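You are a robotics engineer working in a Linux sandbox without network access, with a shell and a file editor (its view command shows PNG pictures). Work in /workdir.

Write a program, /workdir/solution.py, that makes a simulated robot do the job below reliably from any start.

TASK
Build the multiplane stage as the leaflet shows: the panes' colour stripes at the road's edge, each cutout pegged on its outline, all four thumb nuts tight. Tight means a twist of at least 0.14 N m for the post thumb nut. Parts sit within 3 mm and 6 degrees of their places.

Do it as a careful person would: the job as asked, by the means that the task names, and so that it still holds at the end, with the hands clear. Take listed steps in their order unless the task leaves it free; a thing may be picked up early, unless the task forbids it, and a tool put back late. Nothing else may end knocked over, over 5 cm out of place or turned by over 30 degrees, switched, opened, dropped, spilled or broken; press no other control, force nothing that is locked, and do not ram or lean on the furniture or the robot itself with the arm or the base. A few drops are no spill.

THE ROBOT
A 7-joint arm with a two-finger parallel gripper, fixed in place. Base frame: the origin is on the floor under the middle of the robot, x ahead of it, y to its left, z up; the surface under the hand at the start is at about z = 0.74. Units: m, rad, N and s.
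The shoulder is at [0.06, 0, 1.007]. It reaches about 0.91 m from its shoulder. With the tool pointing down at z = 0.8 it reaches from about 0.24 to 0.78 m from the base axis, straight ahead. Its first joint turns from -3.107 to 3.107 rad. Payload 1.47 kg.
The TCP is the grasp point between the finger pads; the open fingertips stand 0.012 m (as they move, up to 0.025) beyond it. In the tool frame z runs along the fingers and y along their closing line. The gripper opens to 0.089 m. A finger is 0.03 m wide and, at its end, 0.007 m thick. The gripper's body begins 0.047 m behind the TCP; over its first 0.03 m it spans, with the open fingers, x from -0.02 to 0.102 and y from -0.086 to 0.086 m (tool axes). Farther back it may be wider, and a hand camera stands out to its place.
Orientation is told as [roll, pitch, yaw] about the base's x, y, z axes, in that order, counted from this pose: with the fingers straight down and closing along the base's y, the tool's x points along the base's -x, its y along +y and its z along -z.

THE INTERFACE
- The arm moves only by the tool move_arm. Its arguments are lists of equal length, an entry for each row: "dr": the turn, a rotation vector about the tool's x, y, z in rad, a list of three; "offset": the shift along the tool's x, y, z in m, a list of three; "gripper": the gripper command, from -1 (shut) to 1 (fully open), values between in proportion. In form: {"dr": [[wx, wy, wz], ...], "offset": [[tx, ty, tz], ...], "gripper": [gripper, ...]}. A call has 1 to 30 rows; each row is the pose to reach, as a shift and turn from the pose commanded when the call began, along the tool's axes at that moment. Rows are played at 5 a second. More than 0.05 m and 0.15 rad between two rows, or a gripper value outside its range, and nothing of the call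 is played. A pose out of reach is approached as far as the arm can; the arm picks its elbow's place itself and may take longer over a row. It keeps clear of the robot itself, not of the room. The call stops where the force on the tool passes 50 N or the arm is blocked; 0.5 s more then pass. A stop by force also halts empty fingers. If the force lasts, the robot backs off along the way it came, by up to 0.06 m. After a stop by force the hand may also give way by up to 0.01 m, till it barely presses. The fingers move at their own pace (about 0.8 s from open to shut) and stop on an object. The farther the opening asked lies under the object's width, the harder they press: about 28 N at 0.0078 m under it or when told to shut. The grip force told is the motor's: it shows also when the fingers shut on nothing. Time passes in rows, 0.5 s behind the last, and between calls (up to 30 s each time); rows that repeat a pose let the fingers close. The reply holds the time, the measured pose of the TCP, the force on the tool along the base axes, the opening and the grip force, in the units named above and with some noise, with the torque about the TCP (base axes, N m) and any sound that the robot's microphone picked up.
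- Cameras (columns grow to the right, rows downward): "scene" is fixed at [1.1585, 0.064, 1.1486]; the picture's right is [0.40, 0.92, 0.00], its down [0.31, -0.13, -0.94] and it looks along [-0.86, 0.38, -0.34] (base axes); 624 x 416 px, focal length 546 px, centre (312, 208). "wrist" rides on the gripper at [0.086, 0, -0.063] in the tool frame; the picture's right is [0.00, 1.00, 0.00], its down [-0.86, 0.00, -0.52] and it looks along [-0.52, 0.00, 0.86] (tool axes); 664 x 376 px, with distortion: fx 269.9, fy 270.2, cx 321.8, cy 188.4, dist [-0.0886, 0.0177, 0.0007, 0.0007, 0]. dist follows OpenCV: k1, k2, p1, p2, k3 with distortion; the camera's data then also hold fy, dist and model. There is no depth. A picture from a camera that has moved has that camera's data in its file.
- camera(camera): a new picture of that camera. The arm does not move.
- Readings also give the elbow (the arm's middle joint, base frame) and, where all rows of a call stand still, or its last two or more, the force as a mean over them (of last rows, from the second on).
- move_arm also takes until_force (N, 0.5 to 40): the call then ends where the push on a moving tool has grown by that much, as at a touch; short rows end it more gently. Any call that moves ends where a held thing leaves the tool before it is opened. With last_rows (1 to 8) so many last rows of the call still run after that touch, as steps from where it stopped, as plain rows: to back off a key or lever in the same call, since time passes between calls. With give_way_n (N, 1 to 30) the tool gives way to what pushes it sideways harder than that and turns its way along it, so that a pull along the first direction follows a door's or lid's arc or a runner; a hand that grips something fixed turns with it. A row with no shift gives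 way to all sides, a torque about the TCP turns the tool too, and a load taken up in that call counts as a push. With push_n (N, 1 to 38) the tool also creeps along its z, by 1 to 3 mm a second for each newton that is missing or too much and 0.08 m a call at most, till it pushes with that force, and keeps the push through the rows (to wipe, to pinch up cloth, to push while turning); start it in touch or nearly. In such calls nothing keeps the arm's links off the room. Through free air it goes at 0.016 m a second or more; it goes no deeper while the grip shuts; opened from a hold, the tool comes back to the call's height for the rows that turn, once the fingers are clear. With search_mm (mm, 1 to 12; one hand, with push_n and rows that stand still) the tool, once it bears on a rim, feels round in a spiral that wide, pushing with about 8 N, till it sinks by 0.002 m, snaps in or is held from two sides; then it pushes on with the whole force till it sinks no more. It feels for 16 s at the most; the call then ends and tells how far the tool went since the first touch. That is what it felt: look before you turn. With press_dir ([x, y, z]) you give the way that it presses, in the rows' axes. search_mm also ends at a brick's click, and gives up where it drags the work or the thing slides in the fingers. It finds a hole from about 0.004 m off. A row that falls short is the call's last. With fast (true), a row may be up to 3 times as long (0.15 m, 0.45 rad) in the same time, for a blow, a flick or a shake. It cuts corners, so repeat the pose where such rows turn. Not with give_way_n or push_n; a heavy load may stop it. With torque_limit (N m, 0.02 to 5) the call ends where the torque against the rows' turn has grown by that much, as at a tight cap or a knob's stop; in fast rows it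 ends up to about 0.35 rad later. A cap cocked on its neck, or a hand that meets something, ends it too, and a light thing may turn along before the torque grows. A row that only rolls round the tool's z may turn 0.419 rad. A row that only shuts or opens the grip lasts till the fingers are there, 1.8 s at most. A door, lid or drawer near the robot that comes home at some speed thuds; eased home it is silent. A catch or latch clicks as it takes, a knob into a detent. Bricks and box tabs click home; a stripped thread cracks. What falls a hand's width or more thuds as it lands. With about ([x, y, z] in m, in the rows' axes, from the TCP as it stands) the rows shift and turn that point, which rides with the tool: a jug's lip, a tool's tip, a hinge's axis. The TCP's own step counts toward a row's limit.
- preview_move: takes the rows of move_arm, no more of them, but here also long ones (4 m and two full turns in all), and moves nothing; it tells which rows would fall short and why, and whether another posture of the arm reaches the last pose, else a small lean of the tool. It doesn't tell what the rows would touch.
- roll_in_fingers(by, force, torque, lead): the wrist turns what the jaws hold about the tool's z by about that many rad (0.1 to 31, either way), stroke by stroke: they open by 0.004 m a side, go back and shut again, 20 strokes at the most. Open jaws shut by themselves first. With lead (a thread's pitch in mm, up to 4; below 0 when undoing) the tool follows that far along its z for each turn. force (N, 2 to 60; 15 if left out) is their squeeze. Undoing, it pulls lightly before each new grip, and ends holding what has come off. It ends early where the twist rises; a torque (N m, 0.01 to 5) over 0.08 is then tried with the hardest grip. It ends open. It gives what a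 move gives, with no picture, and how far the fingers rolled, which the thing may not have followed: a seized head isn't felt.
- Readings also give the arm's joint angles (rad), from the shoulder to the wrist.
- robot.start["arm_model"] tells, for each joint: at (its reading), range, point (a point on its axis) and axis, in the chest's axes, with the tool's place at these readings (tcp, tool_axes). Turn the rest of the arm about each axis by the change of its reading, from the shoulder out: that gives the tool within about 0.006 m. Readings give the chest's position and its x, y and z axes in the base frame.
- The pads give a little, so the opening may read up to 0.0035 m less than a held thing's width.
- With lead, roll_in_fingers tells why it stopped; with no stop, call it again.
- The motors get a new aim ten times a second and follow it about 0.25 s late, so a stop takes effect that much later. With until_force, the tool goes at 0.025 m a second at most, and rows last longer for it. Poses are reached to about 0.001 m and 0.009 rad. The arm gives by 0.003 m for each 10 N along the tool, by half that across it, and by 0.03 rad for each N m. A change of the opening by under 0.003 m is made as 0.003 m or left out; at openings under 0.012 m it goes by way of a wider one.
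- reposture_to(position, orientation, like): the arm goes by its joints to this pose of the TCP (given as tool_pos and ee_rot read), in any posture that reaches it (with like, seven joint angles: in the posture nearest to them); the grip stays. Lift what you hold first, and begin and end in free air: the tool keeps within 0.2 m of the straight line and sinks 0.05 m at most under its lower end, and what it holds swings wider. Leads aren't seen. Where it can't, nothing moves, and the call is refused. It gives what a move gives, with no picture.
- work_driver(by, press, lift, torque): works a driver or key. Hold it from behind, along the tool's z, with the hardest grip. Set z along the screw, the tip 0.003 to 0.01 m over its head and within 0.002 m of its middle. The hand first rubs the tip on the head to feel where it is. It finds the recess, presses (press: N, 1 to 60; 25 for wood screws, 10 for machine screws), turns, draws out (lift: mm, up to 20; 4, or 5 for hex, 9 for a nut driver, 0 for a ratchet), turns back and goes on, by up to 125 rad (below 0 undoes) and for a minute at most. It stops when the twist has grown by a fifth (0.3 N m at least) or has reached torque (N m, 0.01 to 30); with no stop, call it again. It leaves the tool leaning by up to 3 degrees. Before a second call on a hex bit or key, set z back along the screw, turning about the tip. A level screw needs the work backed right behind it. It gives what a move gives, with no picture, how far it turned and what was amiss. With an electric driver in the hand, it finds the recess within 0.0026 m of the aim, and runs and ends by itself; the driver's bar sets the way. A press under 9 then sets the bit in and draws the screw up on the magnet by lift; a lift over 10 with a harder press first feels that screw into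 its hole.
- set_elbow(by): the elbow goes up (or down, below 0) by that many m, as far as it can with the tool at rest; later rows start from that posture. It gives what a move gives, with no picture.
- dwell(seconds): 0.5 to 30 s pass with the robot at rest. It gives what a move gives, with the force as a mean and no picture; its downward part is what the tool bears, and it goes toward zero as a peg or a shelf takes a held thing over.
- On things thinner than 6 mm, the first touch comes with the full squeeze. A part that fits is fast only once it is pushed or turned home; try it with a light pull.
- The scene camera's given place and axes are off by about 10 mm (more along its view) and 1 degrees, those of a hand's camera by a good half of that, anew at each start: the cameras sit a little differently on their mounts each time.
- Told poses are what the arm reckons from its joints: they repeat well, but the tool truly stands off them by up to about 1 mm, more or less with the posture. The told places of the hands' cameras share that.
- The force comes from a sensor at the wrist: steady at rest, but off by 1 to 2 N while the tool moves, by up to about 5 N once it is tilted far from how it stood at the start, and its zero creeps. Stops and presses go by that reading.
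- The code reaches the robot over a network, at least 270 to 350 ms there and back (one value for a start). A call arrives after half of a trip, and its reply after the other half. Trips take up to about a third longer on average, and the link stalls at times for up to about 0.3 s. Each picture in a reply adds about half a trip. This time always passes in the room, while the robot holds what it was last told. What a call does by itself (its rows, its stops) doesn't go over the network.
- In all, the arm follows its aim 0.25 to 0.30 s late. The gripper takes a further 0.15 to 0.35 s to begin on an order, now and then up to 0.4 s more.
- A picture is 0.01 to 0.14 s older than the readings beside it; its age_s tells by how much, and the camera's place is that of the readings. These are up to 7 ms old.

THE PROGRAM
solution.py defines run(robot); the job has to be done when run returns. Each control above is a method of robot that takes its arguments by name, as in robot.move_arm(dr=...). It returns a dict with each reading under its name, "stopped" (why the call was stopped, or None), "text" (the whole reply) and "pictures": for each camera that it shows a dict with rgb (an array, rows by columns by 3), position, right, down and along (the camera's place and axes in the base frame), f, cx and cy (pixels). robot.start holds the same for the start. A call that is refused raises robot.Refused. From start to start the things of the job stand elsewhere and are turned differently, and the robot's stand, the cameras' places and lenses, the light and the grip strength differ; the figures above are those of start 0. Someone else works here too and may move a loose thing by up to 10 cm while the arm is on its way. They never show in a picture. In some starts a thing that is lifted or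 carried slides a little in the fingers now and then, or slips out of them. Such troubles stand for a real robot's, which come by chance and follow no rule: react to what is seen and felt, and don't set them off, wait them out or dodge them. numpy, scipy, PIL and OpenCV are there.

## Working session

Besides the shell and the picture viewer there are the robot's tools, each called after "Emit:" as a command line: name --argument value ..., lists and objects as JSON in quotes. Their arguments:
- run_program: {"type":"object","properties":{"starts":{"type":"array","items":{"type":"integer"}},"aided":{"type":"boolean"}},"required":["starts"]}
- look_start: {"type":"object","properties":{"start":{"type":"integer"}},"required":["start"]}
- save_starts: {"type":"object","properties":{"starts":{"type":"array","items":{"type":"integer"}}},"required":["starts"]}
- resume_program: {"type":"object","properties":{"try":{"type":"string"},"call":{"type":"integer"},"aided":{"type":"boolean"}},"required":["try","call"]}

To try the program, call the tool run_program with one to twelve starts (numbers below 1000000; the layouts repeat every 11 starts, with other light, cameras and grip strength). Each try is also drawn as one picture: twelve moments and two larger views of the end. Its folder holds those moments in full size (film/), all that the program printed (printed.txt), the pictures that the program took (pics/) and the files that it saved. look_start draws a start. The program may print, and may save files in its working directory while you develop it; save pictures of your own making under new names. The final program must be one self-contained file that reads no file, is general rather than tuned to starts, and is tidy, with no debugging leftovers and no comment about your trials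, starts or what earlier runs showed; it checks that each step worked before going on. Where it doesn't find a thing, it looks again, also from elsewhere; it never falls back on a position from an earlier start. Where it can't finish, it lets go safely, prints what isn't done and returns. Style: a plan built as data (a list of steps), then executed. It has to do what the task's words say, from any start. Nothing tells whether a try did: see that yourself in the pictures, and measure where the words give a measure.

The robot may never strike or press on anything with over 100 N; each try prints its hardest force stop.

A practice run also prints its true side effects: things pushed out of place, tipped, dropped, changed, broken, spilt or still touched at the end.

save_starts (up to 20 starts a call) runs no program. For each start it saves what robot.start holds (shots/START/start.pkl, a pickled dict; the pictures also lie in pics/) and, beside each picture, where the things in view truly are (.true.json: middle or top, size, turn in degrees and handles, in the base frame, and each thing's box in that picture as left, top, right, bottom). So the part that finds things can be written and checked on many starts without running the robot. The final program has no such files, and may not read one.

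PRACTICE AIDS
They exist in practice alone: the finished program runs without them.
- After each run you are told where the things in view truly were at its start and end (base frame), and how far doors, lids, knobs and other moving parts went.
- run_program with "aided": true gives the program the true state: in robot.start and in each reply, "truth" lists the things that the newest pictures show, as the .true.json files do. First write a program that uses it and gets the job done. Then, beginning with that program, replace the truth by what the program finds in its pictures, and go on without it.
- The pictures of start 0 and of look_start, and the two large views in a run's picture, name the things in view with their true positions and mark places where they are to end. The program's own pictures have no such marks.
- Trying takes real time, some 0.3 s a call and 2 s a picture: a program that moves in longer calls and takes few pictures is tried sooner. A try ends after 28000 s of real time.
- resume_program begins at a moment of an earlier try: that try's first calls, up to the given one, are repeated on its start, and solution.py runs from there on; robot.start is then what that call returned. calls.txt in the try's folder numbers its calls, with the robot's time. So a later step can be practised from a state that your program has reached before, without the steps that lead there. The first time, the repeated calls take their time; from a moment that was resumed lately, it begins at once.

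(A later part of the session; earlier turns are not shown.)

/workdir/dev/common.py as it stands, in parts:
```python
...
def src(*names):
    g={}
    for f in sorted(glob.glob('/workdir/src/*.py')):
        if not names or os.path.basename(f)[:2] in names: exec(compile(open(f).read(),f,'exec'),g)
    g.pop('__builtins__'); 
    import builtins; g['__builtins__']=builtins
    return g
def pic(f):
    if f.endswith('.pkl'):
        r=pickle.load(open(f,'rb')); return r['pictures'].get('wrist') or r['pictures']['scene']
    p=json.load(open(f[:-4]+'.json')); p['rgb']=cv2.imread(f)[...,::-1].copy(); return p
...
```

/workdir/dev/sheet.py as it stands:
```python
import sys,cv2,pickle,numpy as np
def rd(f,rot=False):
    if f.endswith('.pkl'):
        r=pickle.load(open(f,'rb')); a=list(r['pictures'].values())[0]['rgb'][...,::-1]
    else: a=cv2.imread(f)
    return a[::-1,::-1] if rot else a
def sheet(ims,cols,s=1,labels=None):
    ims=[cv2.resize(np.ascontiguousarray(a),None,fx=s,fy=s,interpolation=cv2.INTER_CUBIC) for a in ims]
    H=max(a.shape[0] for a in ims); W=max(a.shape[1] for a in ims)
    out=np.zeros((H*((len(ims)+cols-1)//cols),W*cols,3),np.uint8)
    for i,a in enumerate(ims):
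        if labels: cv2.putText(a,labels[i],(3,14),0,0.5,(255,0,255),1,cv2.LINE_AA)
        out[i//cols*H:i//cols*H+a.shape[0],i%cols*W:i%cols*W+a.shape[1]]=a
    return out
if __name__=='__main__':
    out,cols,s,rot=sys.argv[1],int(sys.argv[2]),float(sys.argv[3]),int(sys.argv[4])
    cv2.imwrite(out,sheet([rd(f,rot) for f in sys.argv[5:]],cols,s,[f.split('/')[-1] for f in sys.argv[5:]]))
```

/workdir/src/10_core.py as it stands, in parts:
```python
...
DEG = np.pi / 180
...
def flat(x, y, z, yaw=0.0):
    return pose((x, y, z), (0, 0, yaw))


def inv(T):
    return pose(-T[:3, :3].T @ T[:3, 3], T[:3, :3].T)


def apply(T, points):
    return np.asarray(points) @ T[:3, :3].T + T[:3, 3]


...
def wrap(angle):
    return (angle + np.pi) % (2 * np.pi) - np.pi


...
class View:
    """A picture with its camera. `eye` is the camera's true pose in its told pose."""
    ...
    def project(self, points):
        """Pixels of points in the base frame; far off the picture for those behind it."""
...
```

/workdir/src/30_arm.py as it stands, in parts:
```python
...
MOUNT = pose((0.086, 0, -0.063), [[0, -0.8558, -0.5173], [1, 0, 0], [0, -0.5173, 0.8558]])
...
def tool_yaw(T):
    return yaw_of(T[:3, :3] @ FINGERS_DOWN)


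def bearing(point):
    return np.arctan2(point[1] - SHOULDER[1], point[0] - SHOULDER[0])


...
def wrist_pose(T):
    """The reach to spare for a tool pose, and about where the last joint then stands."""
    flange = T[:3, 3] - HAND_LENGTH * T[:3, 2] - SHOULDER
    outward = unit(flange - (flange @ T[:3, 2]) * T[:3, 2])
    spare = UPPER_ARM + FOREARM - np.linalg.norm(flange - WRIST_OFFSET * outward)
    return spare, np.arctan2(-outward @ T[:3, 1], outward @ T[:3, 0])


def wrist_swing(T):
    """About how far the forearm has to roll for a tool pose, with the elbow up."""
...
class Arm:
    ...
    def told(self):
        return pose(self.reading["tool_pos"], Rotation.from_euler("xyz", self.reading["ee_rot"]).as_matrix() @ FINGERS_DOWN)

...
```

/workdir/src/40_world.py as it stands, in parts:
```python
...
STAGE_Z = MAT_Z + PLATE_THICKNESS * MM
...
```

```bash
cd /workdir; ls runs/028_start1000 | head; ls runs/028_start1000/pics | wc -l; tail -n 60 runs/028_start1000/calls.txt | cut -c1-250; cat dev/pv.py
```

```text
calls.txt
film
film.png
pics
printed.txt
solution.py
314
571 1383.3 s camera
572 1388.0 s move_arm
573 1389.2 s move_arm
574 1389.6 s camera
575 1394.4 s move_arm
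576 1394.8 s camera
577 1405.2 s move_arm
578 1405.5 s camera
579 1408.5 s move_arm
580 1408.9 s camera
581 1412.4 s move_arm
582 1412.8 s camera
583 1416.0 s move_arm
584 1416.4 s camera
585 1419.4 s move_arm
586 1420.6 s move_arm
587 1422.5 s reposture_to
588 1423.8 s move_arm
589 1424.2 s camera
590 1426.8 s move_arm
591 1427.9 s move_arm
592 1428.3 s camera
593 1430.5 s move_arm
594 1431.6 s move_arm
595 1432.0 s camera
596 1435.8 s move_arm
597 1436.9 s move_arm
598 1438.5 s set_elbow
599 1439.9 s move_arm
600 1441.1 s move_arm
601 1442.7 s set_elbow
602 1443.0 s camera
603 1478.3 s move_arm
604 1480.3 s move_arm
605 1482.7 s reposture_to
606 1484.0 s move_arm
607 1484.4 s camera
608 1490.0 s move_arm
609 1490.4 s camera
610 1495.2 s move_arm
611 1496.3 s move_arm
612 1498.3 s reposture_to
613 1499.6 s move_arm
614 1500.0 s camera
615 1511.5 s move_arm
616 1512.6 s move_arm
617 1513.0 s camera
618 1514.5 s move_arm
619 1515.7 s move_arm
620 1516.0 s camera
621 1517.7 s move_arm
622 1518.8 s move_arm
623 1519.3 s camera
624 1551.2 s move_arm
625 1552.4 s move_arm
626 1583.8 s move_arm
627 1584.9 s move_arm
628 1616.1 s move_arm
629 1617.3 s move_arm
630 1619.0 s move_arm
"""pv.py run pics... : sheet of the program's pictures with the world overlaid (held part in magenta)."""
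from common import *
g=src(); globals().update(g)
def run_dir(r): return sorted(glob.glob(f'/workdir/runs/*_start{r}' if '_' not in r else f'/workdir/runs/{r}'))[-1]
def get(r,n):
    d=run_dir(r); m=[x for x in pickle.load(open(d+'/meta.pkl','rb')) if x['n']==n][0]
    f=[f for f in sorted(glob.glob(d+'/pics/*wrist.png'),key=lambda f:int(os.path.basename(f).split('_')[0])) if not os.path.basename(f).startswith('000')][n-1]
    v=View(pic(f),m['eye']); v.image=v.image*np.float32(m['gain']); v.tool=v.told@inv(MOUNT)
    v=v.hidden_by(v.tool,np.vstack([finger_boxes(m['opening']+MM),BODY_BOXES[:1]]))
    return v,m
if __name__=='__main__':
    ims=[]; a=sys.argv[1:]; mode='full'
    for x in a:
        if x in('full','tcp','raw'): mode=x; continue
        r,n=x.split(':'); v,m=get(r,int(n))
        items=[(SHAPES[m['held']].edges,v.tool@m['hold'])] if m['held'] else [(SHAPES[n_].edges,T) for n_,T,s in m['parts']]
        if mode=='raw': im=np.clip(v.image,0,255).astype(np.uint8)[...,::-1].copy()
        elif mode=='full': im=overlay(v,items,1)
        else:
            im=overlay(v,items,3); c=(v.project(apply(v.tool,[(0,0,.028)]))[0]*3).astype(int); im=cv2.copyMakeBorder(im,300,300,300,300,0)[c[1]+100:c[1]+476,c[0]+134:c[0]+466].copy()
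        cv2.putText(im,x,(3,14),0,.5,(0,255,255),1); ims.append(im)
    per=1328//ims[0].shape[1]; ims+=[ims[0]*0]*(-len(ims)%min(per,len(ims)))
    cv2.imwrite('/workdir/tmp/a.png',np.vstack([np.hstack(ims[i:i+per]) for i in range(0,len(ims),per)]))
```

View /workdir/runs/028_start1000/film.png

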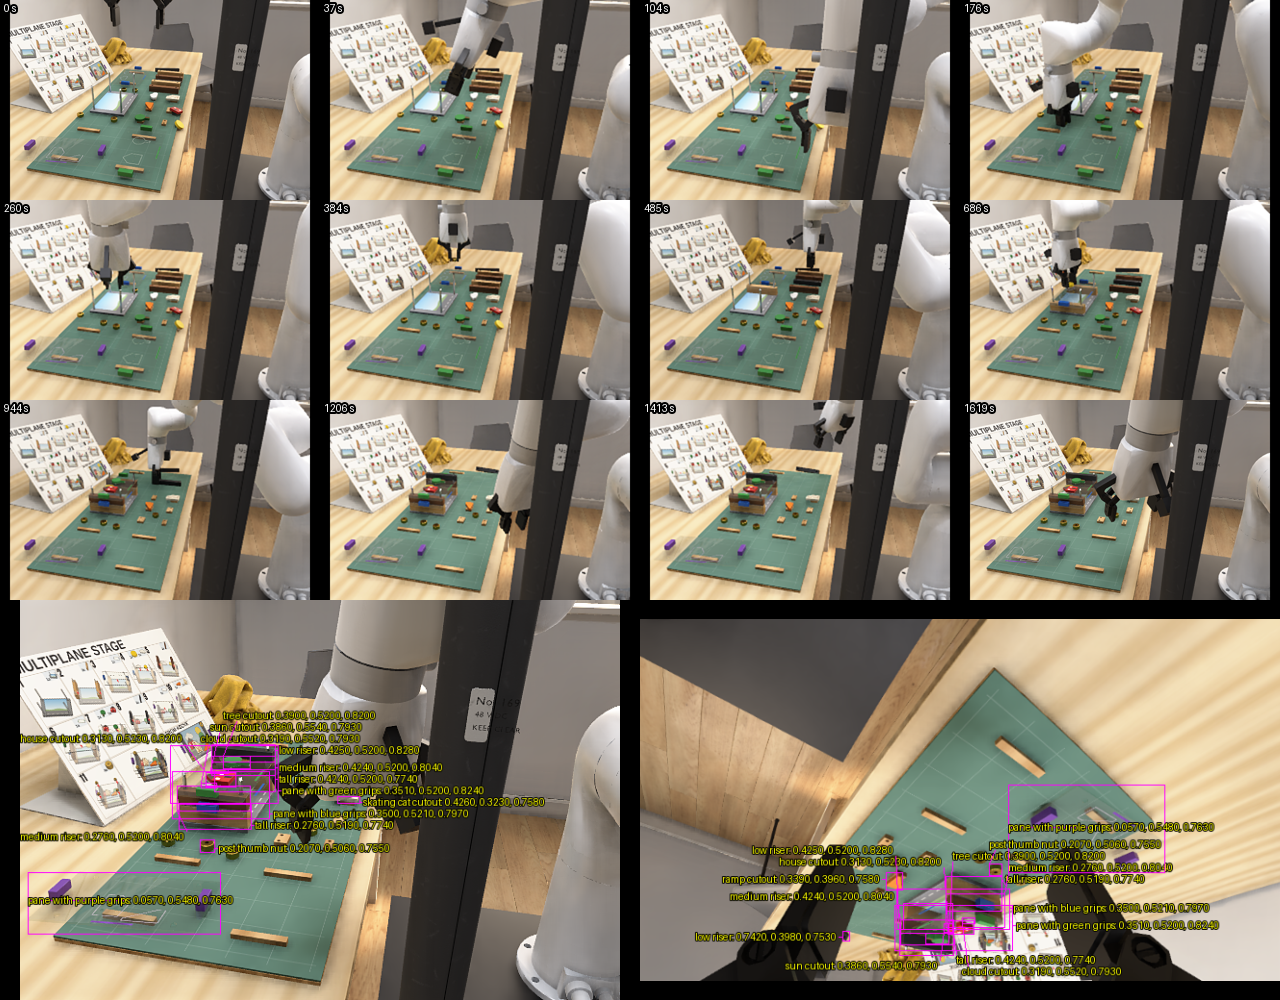

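```bash
cd /workdir; ls runs/028_start1011/pics | head -6; cat runs/028_start1011/pics/$(ls runs/028_start1011/pics | sed -n 9p); echo; cat dev/common.py; cat > dev/tp.py <<'EOF'
"""tp.py RUN n0 n1 : tool poses at the pictures of a run without meta"""
from common import *
g=src(); globals().update(g)
def files(r): return [f for f in sorted(glob.glob(f'/workdir/runs/{r}/pics/*wrist.png'),key=lambda f:int(os.path.basename(f).split('_')[0]))]
def calls(r): return [l.split() for l in open(f'/workdir/runs/{r}/calls.txt') if l[0].isdigit()]
if __name__=='__main__':
    r=sys.argv[1]; fs=files(r); cs=[c for c in calls(r) if c[3]=='camera']
    S=flat(*map(float,sys.argv[4:6]),STAGE_Z,float(sys.argv[6])*DEG) if len(sys.argv)>4 else np.eye(4)
    for k,f in enumerate(fs):
        n=int(os.path.basename(f).split('_')[0])
        if int(sys.argv[2])<=n<=int(sys.argv[3]):
            T=View(pic(f)).told@inv(MOUNT); sp,tw=wrist_pose(T); p=apply(inv(S),T[:3,3])*1000
            z=T[:3,2]
            print(n,cs[k-1][:2] if 0<k<=len(cs) else '', '%.0f %.0f %.0f yaw %.0f tilt %.0f az %.0f spare %.0f twist %.2f swing %.2f'%(*p,tool_yaw(T)/DEG,np.arccos(-z[2])/DEG,wrap(np.arctan2(z[1],z[0])-bearing(T[:3,3]))/DEG,sp*1000,tw,wrist_swing(T)))
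EOF
cd dev; export OMP_NUM_THREADS=1; python tp.py 028_start1011 30 110 0.351 0.519 0 | cut -c1-90
```

```text
000_scene.json
000_scene.png
000_wrist.json
000_wrist.png
001_wrist.json
001_wrist.png
{"position": [0.355, 0.5149, 0.9895], "right": [-0.4868, -0.8735, -0.0008], "down": [-0.8575, 0.4777, 0.1908], "along": [-0.1664, 0.0935, -0.9816], "f": 269.9, "cx": 321.8, "cy": 188.4, "fy": 270.2, "dist": [-0.0886, 0.0177, 0.0007, 0.0007, 0], "model": "radial", "age_s": 0.088}
import sys,pickle,glob,json,os
import numpy as np,cv2
np.set_printoptions(precision=4,suppress=True,linewidth=160)
def src(*names):
    g={}
    for f in sorted(glob.glob('/workdir/src/*.py')):
        if not names or os.path.basename(f)[:2] in names: exec(compile(open(f).read(),f,'exec'),g)
    g.pop('__builtins__'); 
    import builtins; g['__builtins__']=builtins
    return g
def pic(f):
    if f.endswith('.pkl'):
        r=pickle.load(open(f,'rb')); return r['pictures'].get('wrist') or r['pictures']['scene']
    p=json.load(open(f[:-4]+'.json')); p['rgb']=cv2.imread(f)[...,::-1].copy(); return p
def overlay(view,items,s=2,crop=None):
    im=cv2.resize(np.clip(view.image,0,255).astype(np.uint8)[...,::-1],None,fx=s,fy=s,interpolation=cv2.INTER_CUBIC); allp=[]
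    for e,T in items:
        i,p,o=e.seen(T,view); allp.append(p)
        for u,v in (p+0.5)*s-0.5: cv2.circle(im,(int(u*16),int(v*16)),12,(255,0,255),-1,cv2.LINE_AA,4)
    if crop:
        p=np.vstack(allp); c=((p.min(0)+p.max(0))/2*s).astype(int) if len(p) else np.array([332*s,188*s],int)
        w,h=crop; im=cv2.copyMakeBorder(im,h,h,w,w,0); im=im[c[1]+h//2:c[1]+h//2+h,c[0]+w//2:c[0]+w//2+w]
    return im
def rect(view,T,w,h,res):
    u,v=np.meshgrid((np.arange(int(round(w/res)))+.5)*res-w/2,h/2-(np.arange(int(round(h/res)))+.5)*res)
    P=np.stack([u,v,0*u],-1)*1e-3@T[:3,:3].T+T[:3,3]; uv=view.project(P)
    return view.sample(uv,how=cv2.INTER_CUBIC),view.shows(P,uv)
def ruler(im,w,h,res,step=10,lines=False):
    im=np.ascontiguousarray(np.clip(im,0,255).astype(np.uint8)[...,::-1])
    for k in range(-50,51):
        x=int(round((k*step+w/2)/res-.5)); y=int(round((h/2-k*step)/res-.5))
        if 0<=x<im.shape[1]: cv2.line(im,(x,0),(x,8),(255,0,255),1); cv2.putText(im,str(k*step),(x-8,20),0,0.35,(255,0,255),1)
        if 0<=y<im.shape[0]: cv2.line(im,(0,y),(8,y),(255,0,255),1); cv2.putText(im,str(k*step),(10,y+4),0,0.35,(255,0,255),1)
    return im
from sheet import sheet
31 ['25', '41.9'] 345 -145 213 yaw -149 tilt 20 az 0 spare 41 twist -0.00 swing 0.00
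34 ['27', '46.0'] 272 -33 212 yaw -90 tilt 20 az 48 spare 7 twist -0.90 swing 0.29
37 ['29', '72.6'] -117 -37 143 yaw -15 tilt 0 az -126 spare 190 twist -1.65 swing 0.00
39 ['31', '75.2'] -117 -36 58 yaw -16 tilt 0 az -145 spare 207 twist -1.65 swing 0.00
46 ['37', '84.6'] -117 -37 145 yaw -16 tilt 0 az -140 spare 189 twist -1.65 swing 0.00
51 ['40', '91.5'] -143 14 53 yaw -105 tilt 0 az 154 spare 169 twist -0.01 swing 0.00
65 ['51', '111.9'] -133 17 78 yaw 14 tilt 15 az -58 spare 192 twist -2.02 swing 0.38
70 ['55', '120.2'] -146 5 79 yaw -106 tilt 15 az -179 spare 107 twist 0.00 swing 0.00
75 ['59', '128.3'] -141 13 95 yaw 134 tilt 15 az 61 spare 194 twist 2.01 swing 0.36
79 ['62', '140.7'] -112 80 143 yaw 165 tilt 0 az 118 spare 81 twist 1.54 swing 0.01
81 ['64', '143.3'] -112 79 58 yaw 165 tilt 0 az 84 spare 97 twist 1.54 swing 0.00
88 ['70', '152.9'] -113 80 146 yaw 165 tilt 0 az 99 spare 81 twist 1.55 swing 0.00
92 ['73', '158.2'] -143 -52 53 yaw -135 tilt 0 az -167 spare 231 twist 0.48 swing 0.00
105 ['84', '177.7'] -150 -45 79 yaw 133 tilt 15 az 60 spare 254 twist 2.02 swing 0.41
110 ['88', '185.8'] -143 -50 95 yaw -107 tilt 15 az 180 spare 156 twist -0.00 swing 0.00
```

```bash
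cd /workdir/dev; export OMP_NUM_THREADS=1; python tp.py 028_start1011 200 700 0.351 0.519 0 | cut -c1-70 | awk '$2!=""' | head -70; echo; python tp.py 028_start1004 200 800 0.351 0.569 -0.5 | cut -c1-70 | head -80
```

```text
200 ['168', '365.2'] 184 -149 161 yaw -90 tilt 0 az -105 spare 99 twis
204 ['171', '369.2'] 74 1 143 yaw -90 tilt 0 az -117 spare 71 twist -0
213 ['180', '387.2'] 74 1 144 yaw -90 tilt 1 az -159 spare 68 twist -0
216 ['182', '391.1'] 304 -148 144 yaw -90 tilt 0 az -158 spare 7 twist
218 ['184', '394.2'] 305 -150 74 yaw -90 tilt 0 az 35 spare 20 twist -
224 ['190', '404.9'] 303 -151 161 yaw -90 tilt 0 az 45 spare 6 twist -
228 ['193', '409.9'] -74 1 142 yaw -90 tilt 0 az -137 spare 140 twist 
237 ['202', '428.2'] -73 1 144 yaw -90 tilt 0 az -134 spare 140 twist 
240 ['204', '431.0'] 158 16 146 yaw -90 tilt 0 az -106 spare 9 twist -
242 ['206', '433.6'] 159 17 69 yaw -90 tilt 0 az 58 spare 22 twist -0.
248 ['212', '443.5'] 158 16 147 yaw -90 tilt 0 az -175 spare 9 twist -
251 ['215', '447.8'] -96 1 130 yaw -90 tilt 0 az 73 spare 153 twist -0
263 ['226', '467.0'] -97 2 145 yaw -90 tilt 0 az 10 spare 149 twist -0
266 ['228', '486.5'] -92 -272 151 yaw -101 tilt 20 az 57 spare 409 twi
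268 ['230', '489.1'] -92 -273 53 yaw -101 tilt 20 az 56 spare 445 twis
274 ['236', '500.1'] -97 -259 158 yaw -102 tilt 19 az 53 spare 403 twi
277 ['239', '507.4'] 136 50 61 yaw -150 tilt 1 az -31 spare 14 twist 0
289 ['250', '526.5'] 142 60 87 yaw 113 tilt 15 az 60 spare 26 twist 2.
293 ['254', '534.4'] 113 11 128 yaw -127 tilt 20 az -0 spare 132 twist
298 ['258', '542.1'] 151 53 87 yaw -7 tilt 15 az -60 spare 27 twist -2
302 ['262', '553.3'] 145 52 148 yaw -135 tilt 10 az -8 spare 35 twist 
304 ['264', '555.8'] 146 53 70 yaw -135 tilt 10 az -8 spare 45 twist 0
310 ['270', '565.9'] 149 56 154 yaw -135 tilt 10 az -8 spare 27 twist 
314 ['273', '570.3'] 37 33 81 yaw -165 tilt 9 az -45 spare 104 twist 0
319 ['278', '579.3'] 29 32 78 yaw -165 tilt 27 az -45 spare 157 twist 
325 ['284', '587.6'] 29 32 78 yaw -165 tilt 27 az -45 spare 158 twist 
330 ['289', '594.7'] 29 31 78 yaw -158 tilt 27 az -38 spare 168 twist 
336 ['294', '601.6'] 28 32 79 yaw -172 tilt 27 az -52 spare 147 twist 
341 ['299', '609.0'] 29 30 78 yaw -152 tilt 27 az -32 spare 176 twist 
347 ['305', '617.7'] 28 34 78 yaw -179 tilt 27 az -59 spare 134 twist 
357 ['314', '633.6'] 29 30 146 yaw -143 tilt 27 az -23 spare 176 twist
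359 ['316', '636.8'] 73 -123 142 yaw -180 tilt 0 az 82 spare 166 twist
361 ['318', '639.3'] 74 -124 65 yaw -180 tilt 0 az 91 spare 182 twist 
367 ['324', '649.3'] 74 -123 151 yaw 180 tilt 0 az 82 spare 163 twist 
370 ['327', '653.8'] -30 32 77 yaw -180 tilt 0 az 93 spare 110 twist 1
378 ['335', '666.6'] -29 31 143 yaw 180 tilt 1 az 116 spare 96 twist 1
381 ['337', '671.6'] 144 -149 143 yaw -90 tilt 0 az -180 spare 132 twi
383 ['339', '674.0'] 144 -149 71 yaw -90 tilt 0 az -170 spare 148 twis
389 ['345', '683.8'] 144 -150 159 yaw -90 tilt 0 az -175 spare 129 twi
392 ['348', '687.9'] 73 0 141 yaw -90 tilt 0 az -178 spare 72 twist -0
401 ['356', '703.3'] 74 1 143 yaw -90 tilt 0 az 178 spare 72 twist -0.
403 ['358', '706.6'] 264 -151 143 yaw -90 tilt 0 az -168 spare 41 twis
405 ['360', '709.7'] 265 -149 72 yaw -90 tilt 0 az 32 spare 54 twist -
411 ['366', '720.0'] 264 -150 159 yaw -90 tilt 0 az 38 spare 39 twist 
414 ['369', '724.8'] -74 1 141 yaw -90 tilt 0 az -2 spare 143 twist -0
425 ['379', '742.4'] -74 1 144 yaw -90 tilt 0 az 4 spare 142 twist -0.
427 ['381', '745.8'] -353 -152 143 yaw -90 tilt 0 az 45 spare 320 twis
429 ['383', '748.3'] -353 -152 68 yaw -90 tilt 0 az 55 spare 345 twist
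435 ['389', '758.6'] -353 -152 148 yaw -90 tilt 0 az 53 spare 318 twis
438 ['392', '762.9'] -97 2 131 yaw -90 tilt 0 az 7 spare 152 twist -0.
447 ['401', '778.4'] -97 3 143 yaw -90 tilt 0 az -32 spare 148 twist -
451 ['404', '782.1'] -97 -117 142 yaw -62 tilt 0 az 20 spare 253 twist
453 ['406', '784.7'] -96 -117 63 yaw -62 tilt 0 az 18 spare 273 twist 
459 ['412', '794.6'] -96 -117 152 yaw -62 tilt 0 az 23 spare 250 twist
462 ['415', '798.8'] 40 8 105 yaw -62 tilt 0 az -81 spare 93 twist -1.
468 ['421', '808.5'] 40 9 142 yaw -62 tilt 0 az -79 spare 84 twist -1.
470 ['423', '814.1'] -9 -238 149 yaw 155 tilt 16 az 78 spare 307 twist
472 ['425', '816.6'] -8 -239 61 yaw 154 tilt 17 az 80 spare 329 twist 
479 ['431', '826.3'] -15 -229 159 yaw 154 tilt 16 az 82 spare 295 twis
482 ['434', '832.6'] -38 -2 104 yaw -91 tilt 1 az -153 spare 136 twist
490 ['442', '845.8'] -37 -1 142 yaw -90 tilt 1 az -180 spare 123 twist
492 ['444', '851.1'] 227 -186 144 yaw -90 tilt 3 az 148 spare 80 twist
494 ['446', '853.6'] 227 -187 61 yaw -90 tilt 3 az 136 spare 97 twist 
500 ['452', '863.1'] 225 -186 148 yaw -90 tilt 3 az 136 spare 82 twist
504 ['455', '867.0'] 74 -35 131 yaw -90 tilt 1 az 76 spare 104 twist -
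512 ['463', '880.5'] 74 -36 144 yaw -90 tilt 1 az 73 spare 101 twist -
515 ['465', '914.0'] 389 -154 149 yaw -113 tilt 37 az 55 spare 18 twis
517 ['467', '916.5'] 388 -153 53 yaw -113 tilt 37 az 55 spare 25 twist
526 ['476', '933.0'] 1 -20 212 yaw -90 tilt 20 az 31 spare 181 twist -
528 ['478', '936.1'] -269 -19 212 yaw -90 tilt 20 az 3 spare 265 twist

200 ['166', '379.0'] 185 -149 72 yaw -90 tilt 0 az -155 spare 86 twist
206 ['172', '389.5'] 185 -149 159 yaw -90 tilt 0 az -151 spare 69 twis
210 ['175', '393.8'] 73 -0 143 yaw -90 tilt 0 az 2 spare 35 twist -0.5
221 ['185', '415.1'] 74 -1 142 yaw -90 tilt 0 az 149 spare 33 twist -0
223 ['187', '419.0'] 305 -159 144 yaw -90 tilt 10 az 55 spare 14 twist
225 ['189', '421.6'] 305 -159 72 yaw -90 tilt 10 az 55 spare 25 twist 
231 ['195', '432.1'] 305 -153 160 yaw -90 tilt 10 az 55 spare 7 twist 
235 ['198', '437.7'] -75 -6 144 yaw -90 tilt 10 az 21 spare 144 twist 
244 ['207', '457.1'] -75 -5 145 yaw -90 tilt 10 az 22 spare 142 twist 
247 ['209', '460.4'] 158 5 145 yaw -90 tilt 10 az 39 spare 15 twist -0
249 ['211', '463.1'] 158 6 68 yaw -90 tilt 10 az 39 spare 26 twist -0.
255 ['217', '473.4'] 157 12 148 yaw -90 tilt 10 az 37 spare 11 twist -
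258 ['220', '478.0'] -98 -6 131 yaw -90 tilt 10 az 20 spare 155 twist 
268 ['229', '495.1'] -99 -6 146 yaw -91 tilt 10 az 8 spare 156 twist -
272 ['232', '514.6'] -108 -270 147 yaw -104 tilt 17 az 40 spare 394 tw
274 ['234', '517.4'] -107 -270 52 yaw -104 tilt 17 az 40 spare 423 twi
280 ['240', '527.6'] -109 -259 156 yaw -105 tilt 17 az 39 spare 382 tw
283 ['243', '533.3'] 149 -53 58 yaw -60 tilt 11 az 69 spare 62 twist -
290 ['249', '543.4'] 1 -21 212 yaw -90 tilt 20 az 28 spare 144 twist -
292 ['251', '546.7'] -269 -24 213 yaw -90 tilt 20 az 2 spare 222 twist
294 ['253', '550.0'] -280 -173 212 yaw -90 tilt 20 az 1 spare 354 twis
299 ['258', '557.6'] -49 -172 211 yaw -90 tilt 20 az 31 spare 283 twis
301 ['260', '560.6'] 171 -170 212 yaw -90 tilt 20 az 49 spare 133 twis
303 ['262', '564.1'] 348 -145 211 yaw -146 tilt 20 az -0 spare 17 twis
305 ['264', '567.0'] 249 -9 210 yaw -134 tilt 20 az -0 spare 5 twist -
308 ['266', '590.1'] 108 -34 132 yaw -69 tilt 15 az -122 spare 6 twist
311 ['269', '596.0'] 123 -68 115 yaw -159 tilt 15 az 151 spare 6 twist
317 ['275', '607.9'] 127 -74 115 yaw 111 tilt 15 az 62 spare 97 twist 
322 ['279', '623.1'] 5 -125 142 yaw -180 tilt 0 az -118 spare 170 twis
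324 ['281', '625.7'] 4 -126 65 yaw -180 tilt 0 az -123 spare 188 twist
330 ['287', '635.7'] 5 -125 152 yaw -180 tilt 0 az -120 spare 167 twis
333 ['290', '642.4'] 7 -89 58 yaw -90 tilt 1 az -152 spare 155 twist -
345 ['301', '662.2'] 6 -105 93 yaw -2 tilt 15 az -61 spare 196 twist -
349 ['305', '670.6'] 6 -105 92 yaw -122 tilt 15 az 180 spare 99 twist 
353 ['309', '679.0'] 6 -105 92 yaw 117 tilt 15 az 61 spare 196 twist 2
357 ['312', '711.7'] 169 -92 145 yaw 144 tilt 21 az 98 spare 30 twist 
359 ['314', '714.6'] 141 -72 57 yaw 144 tilt 22 az 95 spare 52 twist 1
365 ['320', '724.8'] 171 -93 153 yaw 144 tilt 22 az 98 spare 27 twist 
368 ['323', '729.9'] 186 -52 56 yaw 135 tilt 20 az -93 spare 12 twist 
380 ['334', '749.4'] 189 -52 83 yaw 107 tilt 15 az 60 spare 46 twist 2
384 ['338', '758.1'] 154 -98 84 yaw -133 tilt 20 az -0 spare 157 twist
388 ['342', '766.6'] 186 -57 99 yaw -13 tilt 15 az -60 spare 50 twist 
391 ['345', '775.7'] 176 -46 149 yaw -74 tilt 14 az -72 spare 26 twist
393 ['347', '778.5'] 175 -46 61 yaw -74 tilt 14 az -73 spare 39 twist 
400 ['353', '788.8'] 184 -50 155 yaw -74 tilt 14 az -72 spare 22 twist
403 ['356', '794.1'] 35 33 79 yaw -120 tilt 9 az -1 spare 76 twist 0.0
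410 ['363', '806.6'] 36 33 144 yaw -120 tilt 9 az -2 spare 65 twist 0.
412 ['365', '810.7'] 87 -99 142 yaw -41 tilt 0 az -141 spare 104 twist
414 ['367', '813.4'] 86 -99 65 yaw -41 tilt 0 az 15 spare 120 twist -1
420 ['373', '823.5'] 86 -99 153 yaw -41 tilt 0 az -2 spare 102 twist -
424 ['376', '831.0'] -30 30 80 yaw -180 tilt 0 az 106 spare 65 twist 1
432 ['384', '845.2'] -30 30 142 yaw 180 tilt 0 az 110 spare 53 twist 1
434 ['386', '850.5'] 146 -149 143 yaw -90 tilt 0 az -36 spare 102 twis
436 ['388', '853.1'] 145 -149 70 yaw -90 tilt 0 az -147 spare 116 twis
442 ['394', '864.4'] 146 -149 158 yaw -90 tilt 0 az -150 spare 97 twis
445 ['397', '868.4'] 73 -1 140 yaw -90 tilt 0 az -163 spare 34 twist -
457 ['408', '889.0'] 73 1 144 yaw -90 tilt 0 az 156 spare 32 twist -0.
459 ['410', '892.3'] 266 -149 143 yaw -90 tilt 0 az 170 spare 13 twist
461 ['412', '894.9'] 265 -148 70 yaw -90 tilt 0 az 170 spare 25 twist 
467 ['418', '905.5'] 265 -148 157 yaw -90 tilt 0 az 63 spare 11 twist 
471 ['422', '912.1'] -1 -22 212 yaw -90 tilt 20 az 28 spare 144 twist 
476 ['427', '920.0'] -271 -24 212 yaw -90 tilt 20 az 2 spare 221 twist
479 ['429', '922.4'] -279 -175 211 yaw -90 tilt 20 az 2 spare 354 twis
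481 ['431', '925.2'] -49 -172 211 yaw -90 tilt 20 az 32 spare 283 twis
483 ['433', '928.0'] 171 -171 210 yaw -90 tilt 20 az 50 spare 134 twis
485 ['435', '931.4'] 348 -145 210 yaw -146 tilt 20 az -0 spare 17 twis
487 ['437', '934.3'] 249 -10 210 yaw -134 tilt 20 az -0 spare 6 twist 
490 ['440', '960.9'] 142 -110 123 yaw 108 tilt 15 az 62 spare 112 twis
494 ['444', '968.6'] 136 -92 123 yaw -132 tilt 15 az 179 spare 6 twist
499 ['448', '976.0'] 117 -87 123 yaw -12 tilt 15 az -62 spare 111 twis
504 ['453', '1003.9'] -46 -118 142 yaw 156 tilt 0 az 79 spare 189 twis
506 ['455', '1006.5'] -46 -118 58 yaw 156 tilt 0 az 74 spare 208 twist
512 ['461', '1016.5'] -46 -118 146 yaw 156 tilt 0 az 75 spare 189 twis
515 ['464', '1022.4'] 186 -53 53 yaw -135 tilt 0 az 167 spare 20 twist
527 ['475', '1043.2'] 183 -44 78 yaw 107 tilt 15 az 59 spare 46 twist 
531 ['479', '1051.8'] 150 -93 97 yaw -133 tilt 20 az -0 spare 154 twis
535 ['483', '1060.1'] 185 -53 94 yaw -13 tilt 15 az -61 spare 48 twist
538 ['486', '1069.3'] 136 -91 143 yaw -90 tilt 0 az -34 spare 69 twist
540 ['488', '1071.8'] 136 -91 70 yaw -90 tilt 0 az -101 spare 81 twist
547 ['494', '1081.7'] 137 -91 158 yaw -90 tilt 0 az -89 spare 64 twist
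```

```bash
cd /workdir/dev; cat > rv.py <<'EOF'
"""rv.py [full|tcp] RUN:N... raw pictures by file number"""
from common import *
g=src(); globals().update(g)
def view(r,n): return View(pic(f'/workdir/runs/{r}/pics/{int(n):03d}_wrist.png'))
if __name__=='__main__':
    ims=[]; mode='full'
    for x in sys.argv[1:]:
        if x in('full','tcp','big'): mode=x; continue
        if ':' in x: r,x=x.split(':')
        v=view(r,x); im=np.clip(v.image,0,255).astype(np.uint8)[...,::-1].copy()
        if mode=='tcp':
            c=v.project(apply(v.told@inv(MOUNT),[(0,0,.028)]))[0].astype(int); im=cv2.resize(cv2.copyMakeBorder(im,100,100,100,100,0)[c[1]+100-85:c[1]+100+62,c[0]+100-74:c[0]+100+73],None,fx=3,fy=3,interpolation=cv2.INTER_CUBIC)
        if mode=='big': im=cv2.resize(im,None,fx=2,fy=2,interpolation=cv2.INTER_CUBIC)
        cv2.putText(im,x,(3,14),0,.5,(0,255,255),1); ims.append(im)
    per=1328//ims[0].shape[1]; ims+=[ims[0]*0]*(-len(ims)%min(per,len(ims)))
    cv2.imwrite('/workdir/tmp/a.png',np.vstack([np.hstack(ims[i:i+per]) for i in range(0,len(ims),per)]))
EOF
python rv.py tcp 028_start1011:289 293 298 304 310 314 319 341 347; cp ../tmp/a.png ../tmp/b.png; python rv.py full 028_start1011:357 370 378 392
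```

```text
(no output)
```

View /workdir/tmp/b.png

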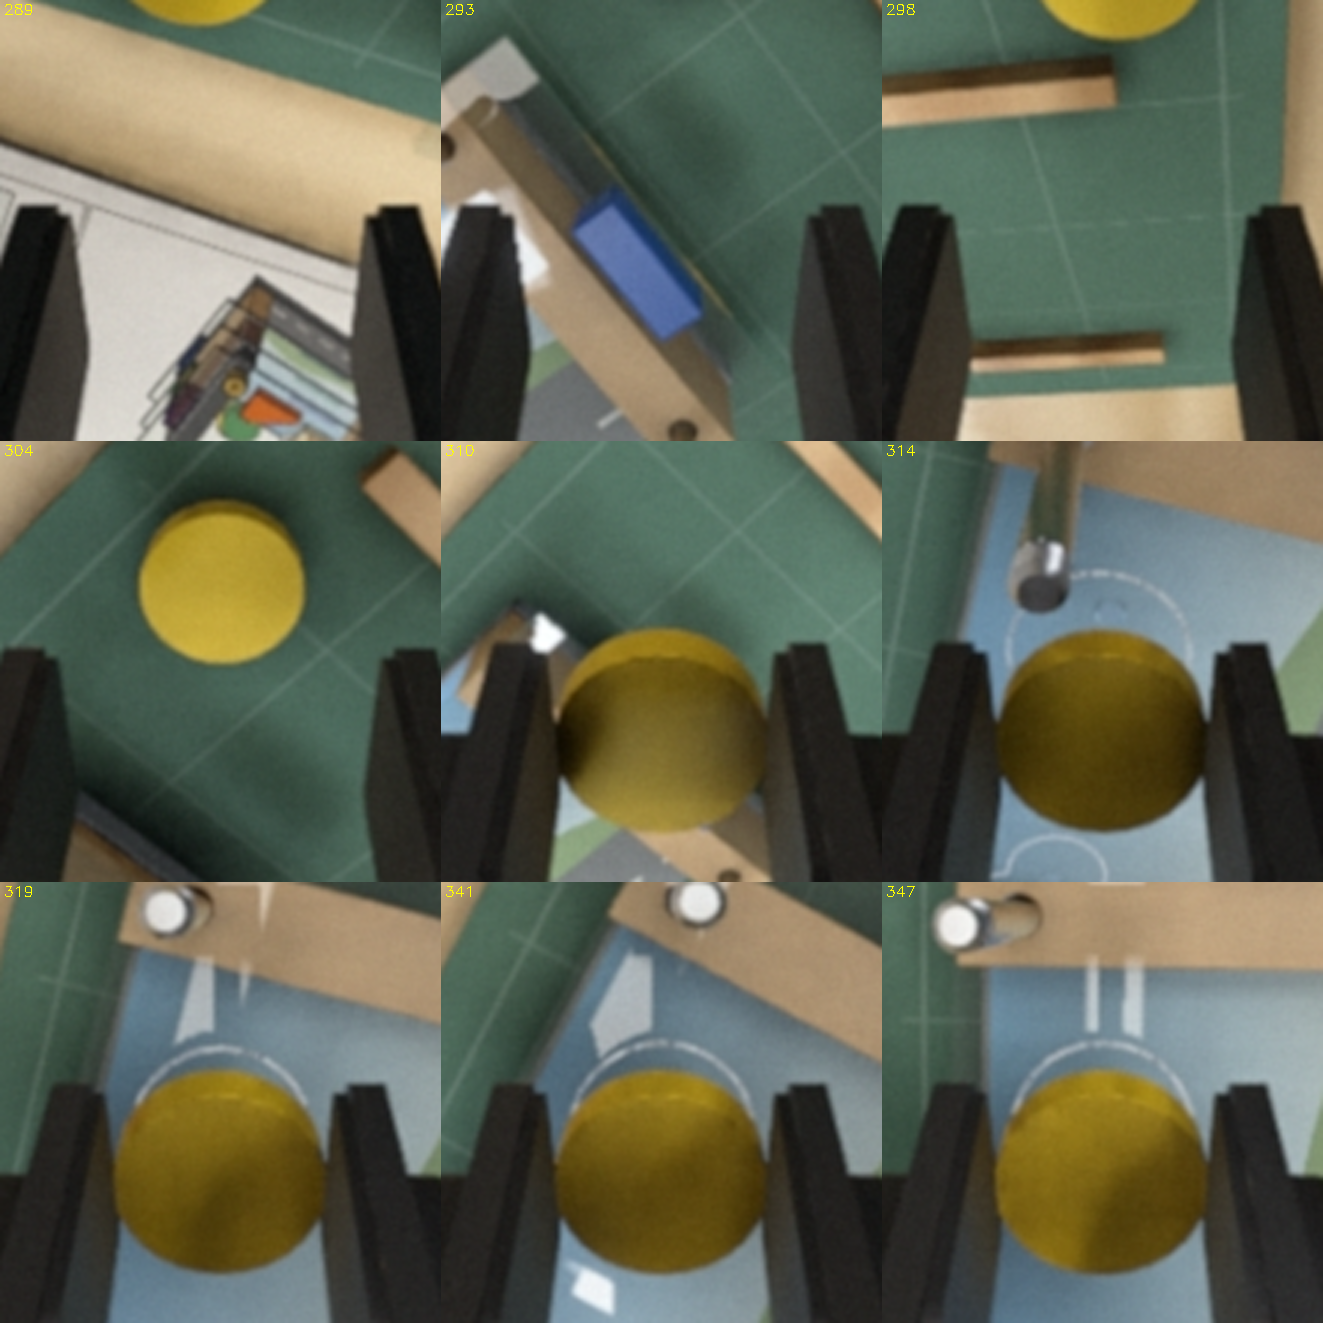

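View /workdir/tmp/a.png

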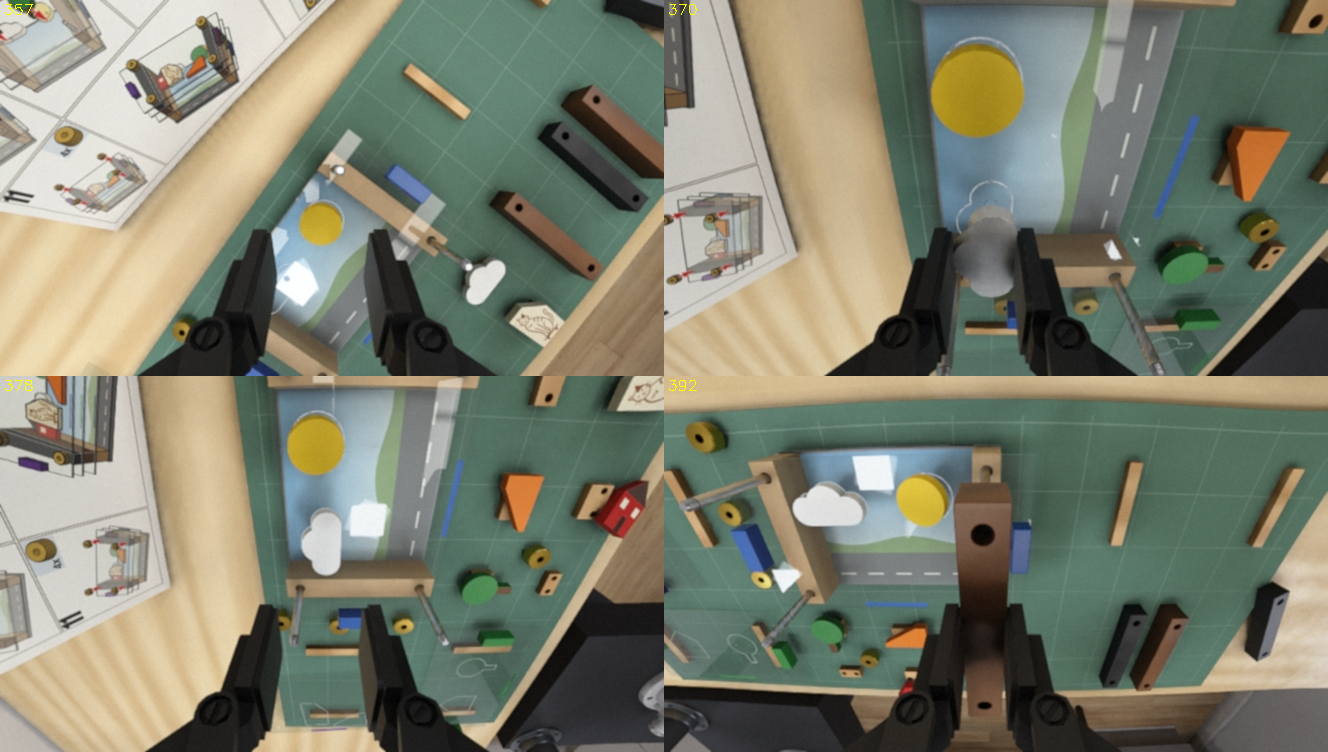

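```bash
cd /workdir/dev; export OMP_NUM_THREADS=1; python rv.py tcp 028_start1004:414 420 424 432 ; cp ../tmp/a.png ../tmp/b.png; python rv.py full 028_start1004:424 432 445 457; sed -n 372,386p ../runs/028_start1004/calls.txt
```

```text
372 823.1 s move_arm
373 823.5 s camera
374 828.9 s move_arm
375 830.7 s move_arm
376 831.0 s camera
377 832.8 s move_arm
378 836.3 s move_arm
379 837.8 s move_arm
380 839.5 s move_arm
381 841.3 s move_arm
382 843.2 s move_arm
383 844.8 s move_arm
384 845.2 s camera
385 850.1 s move_arm
386 850.5 s camera
```

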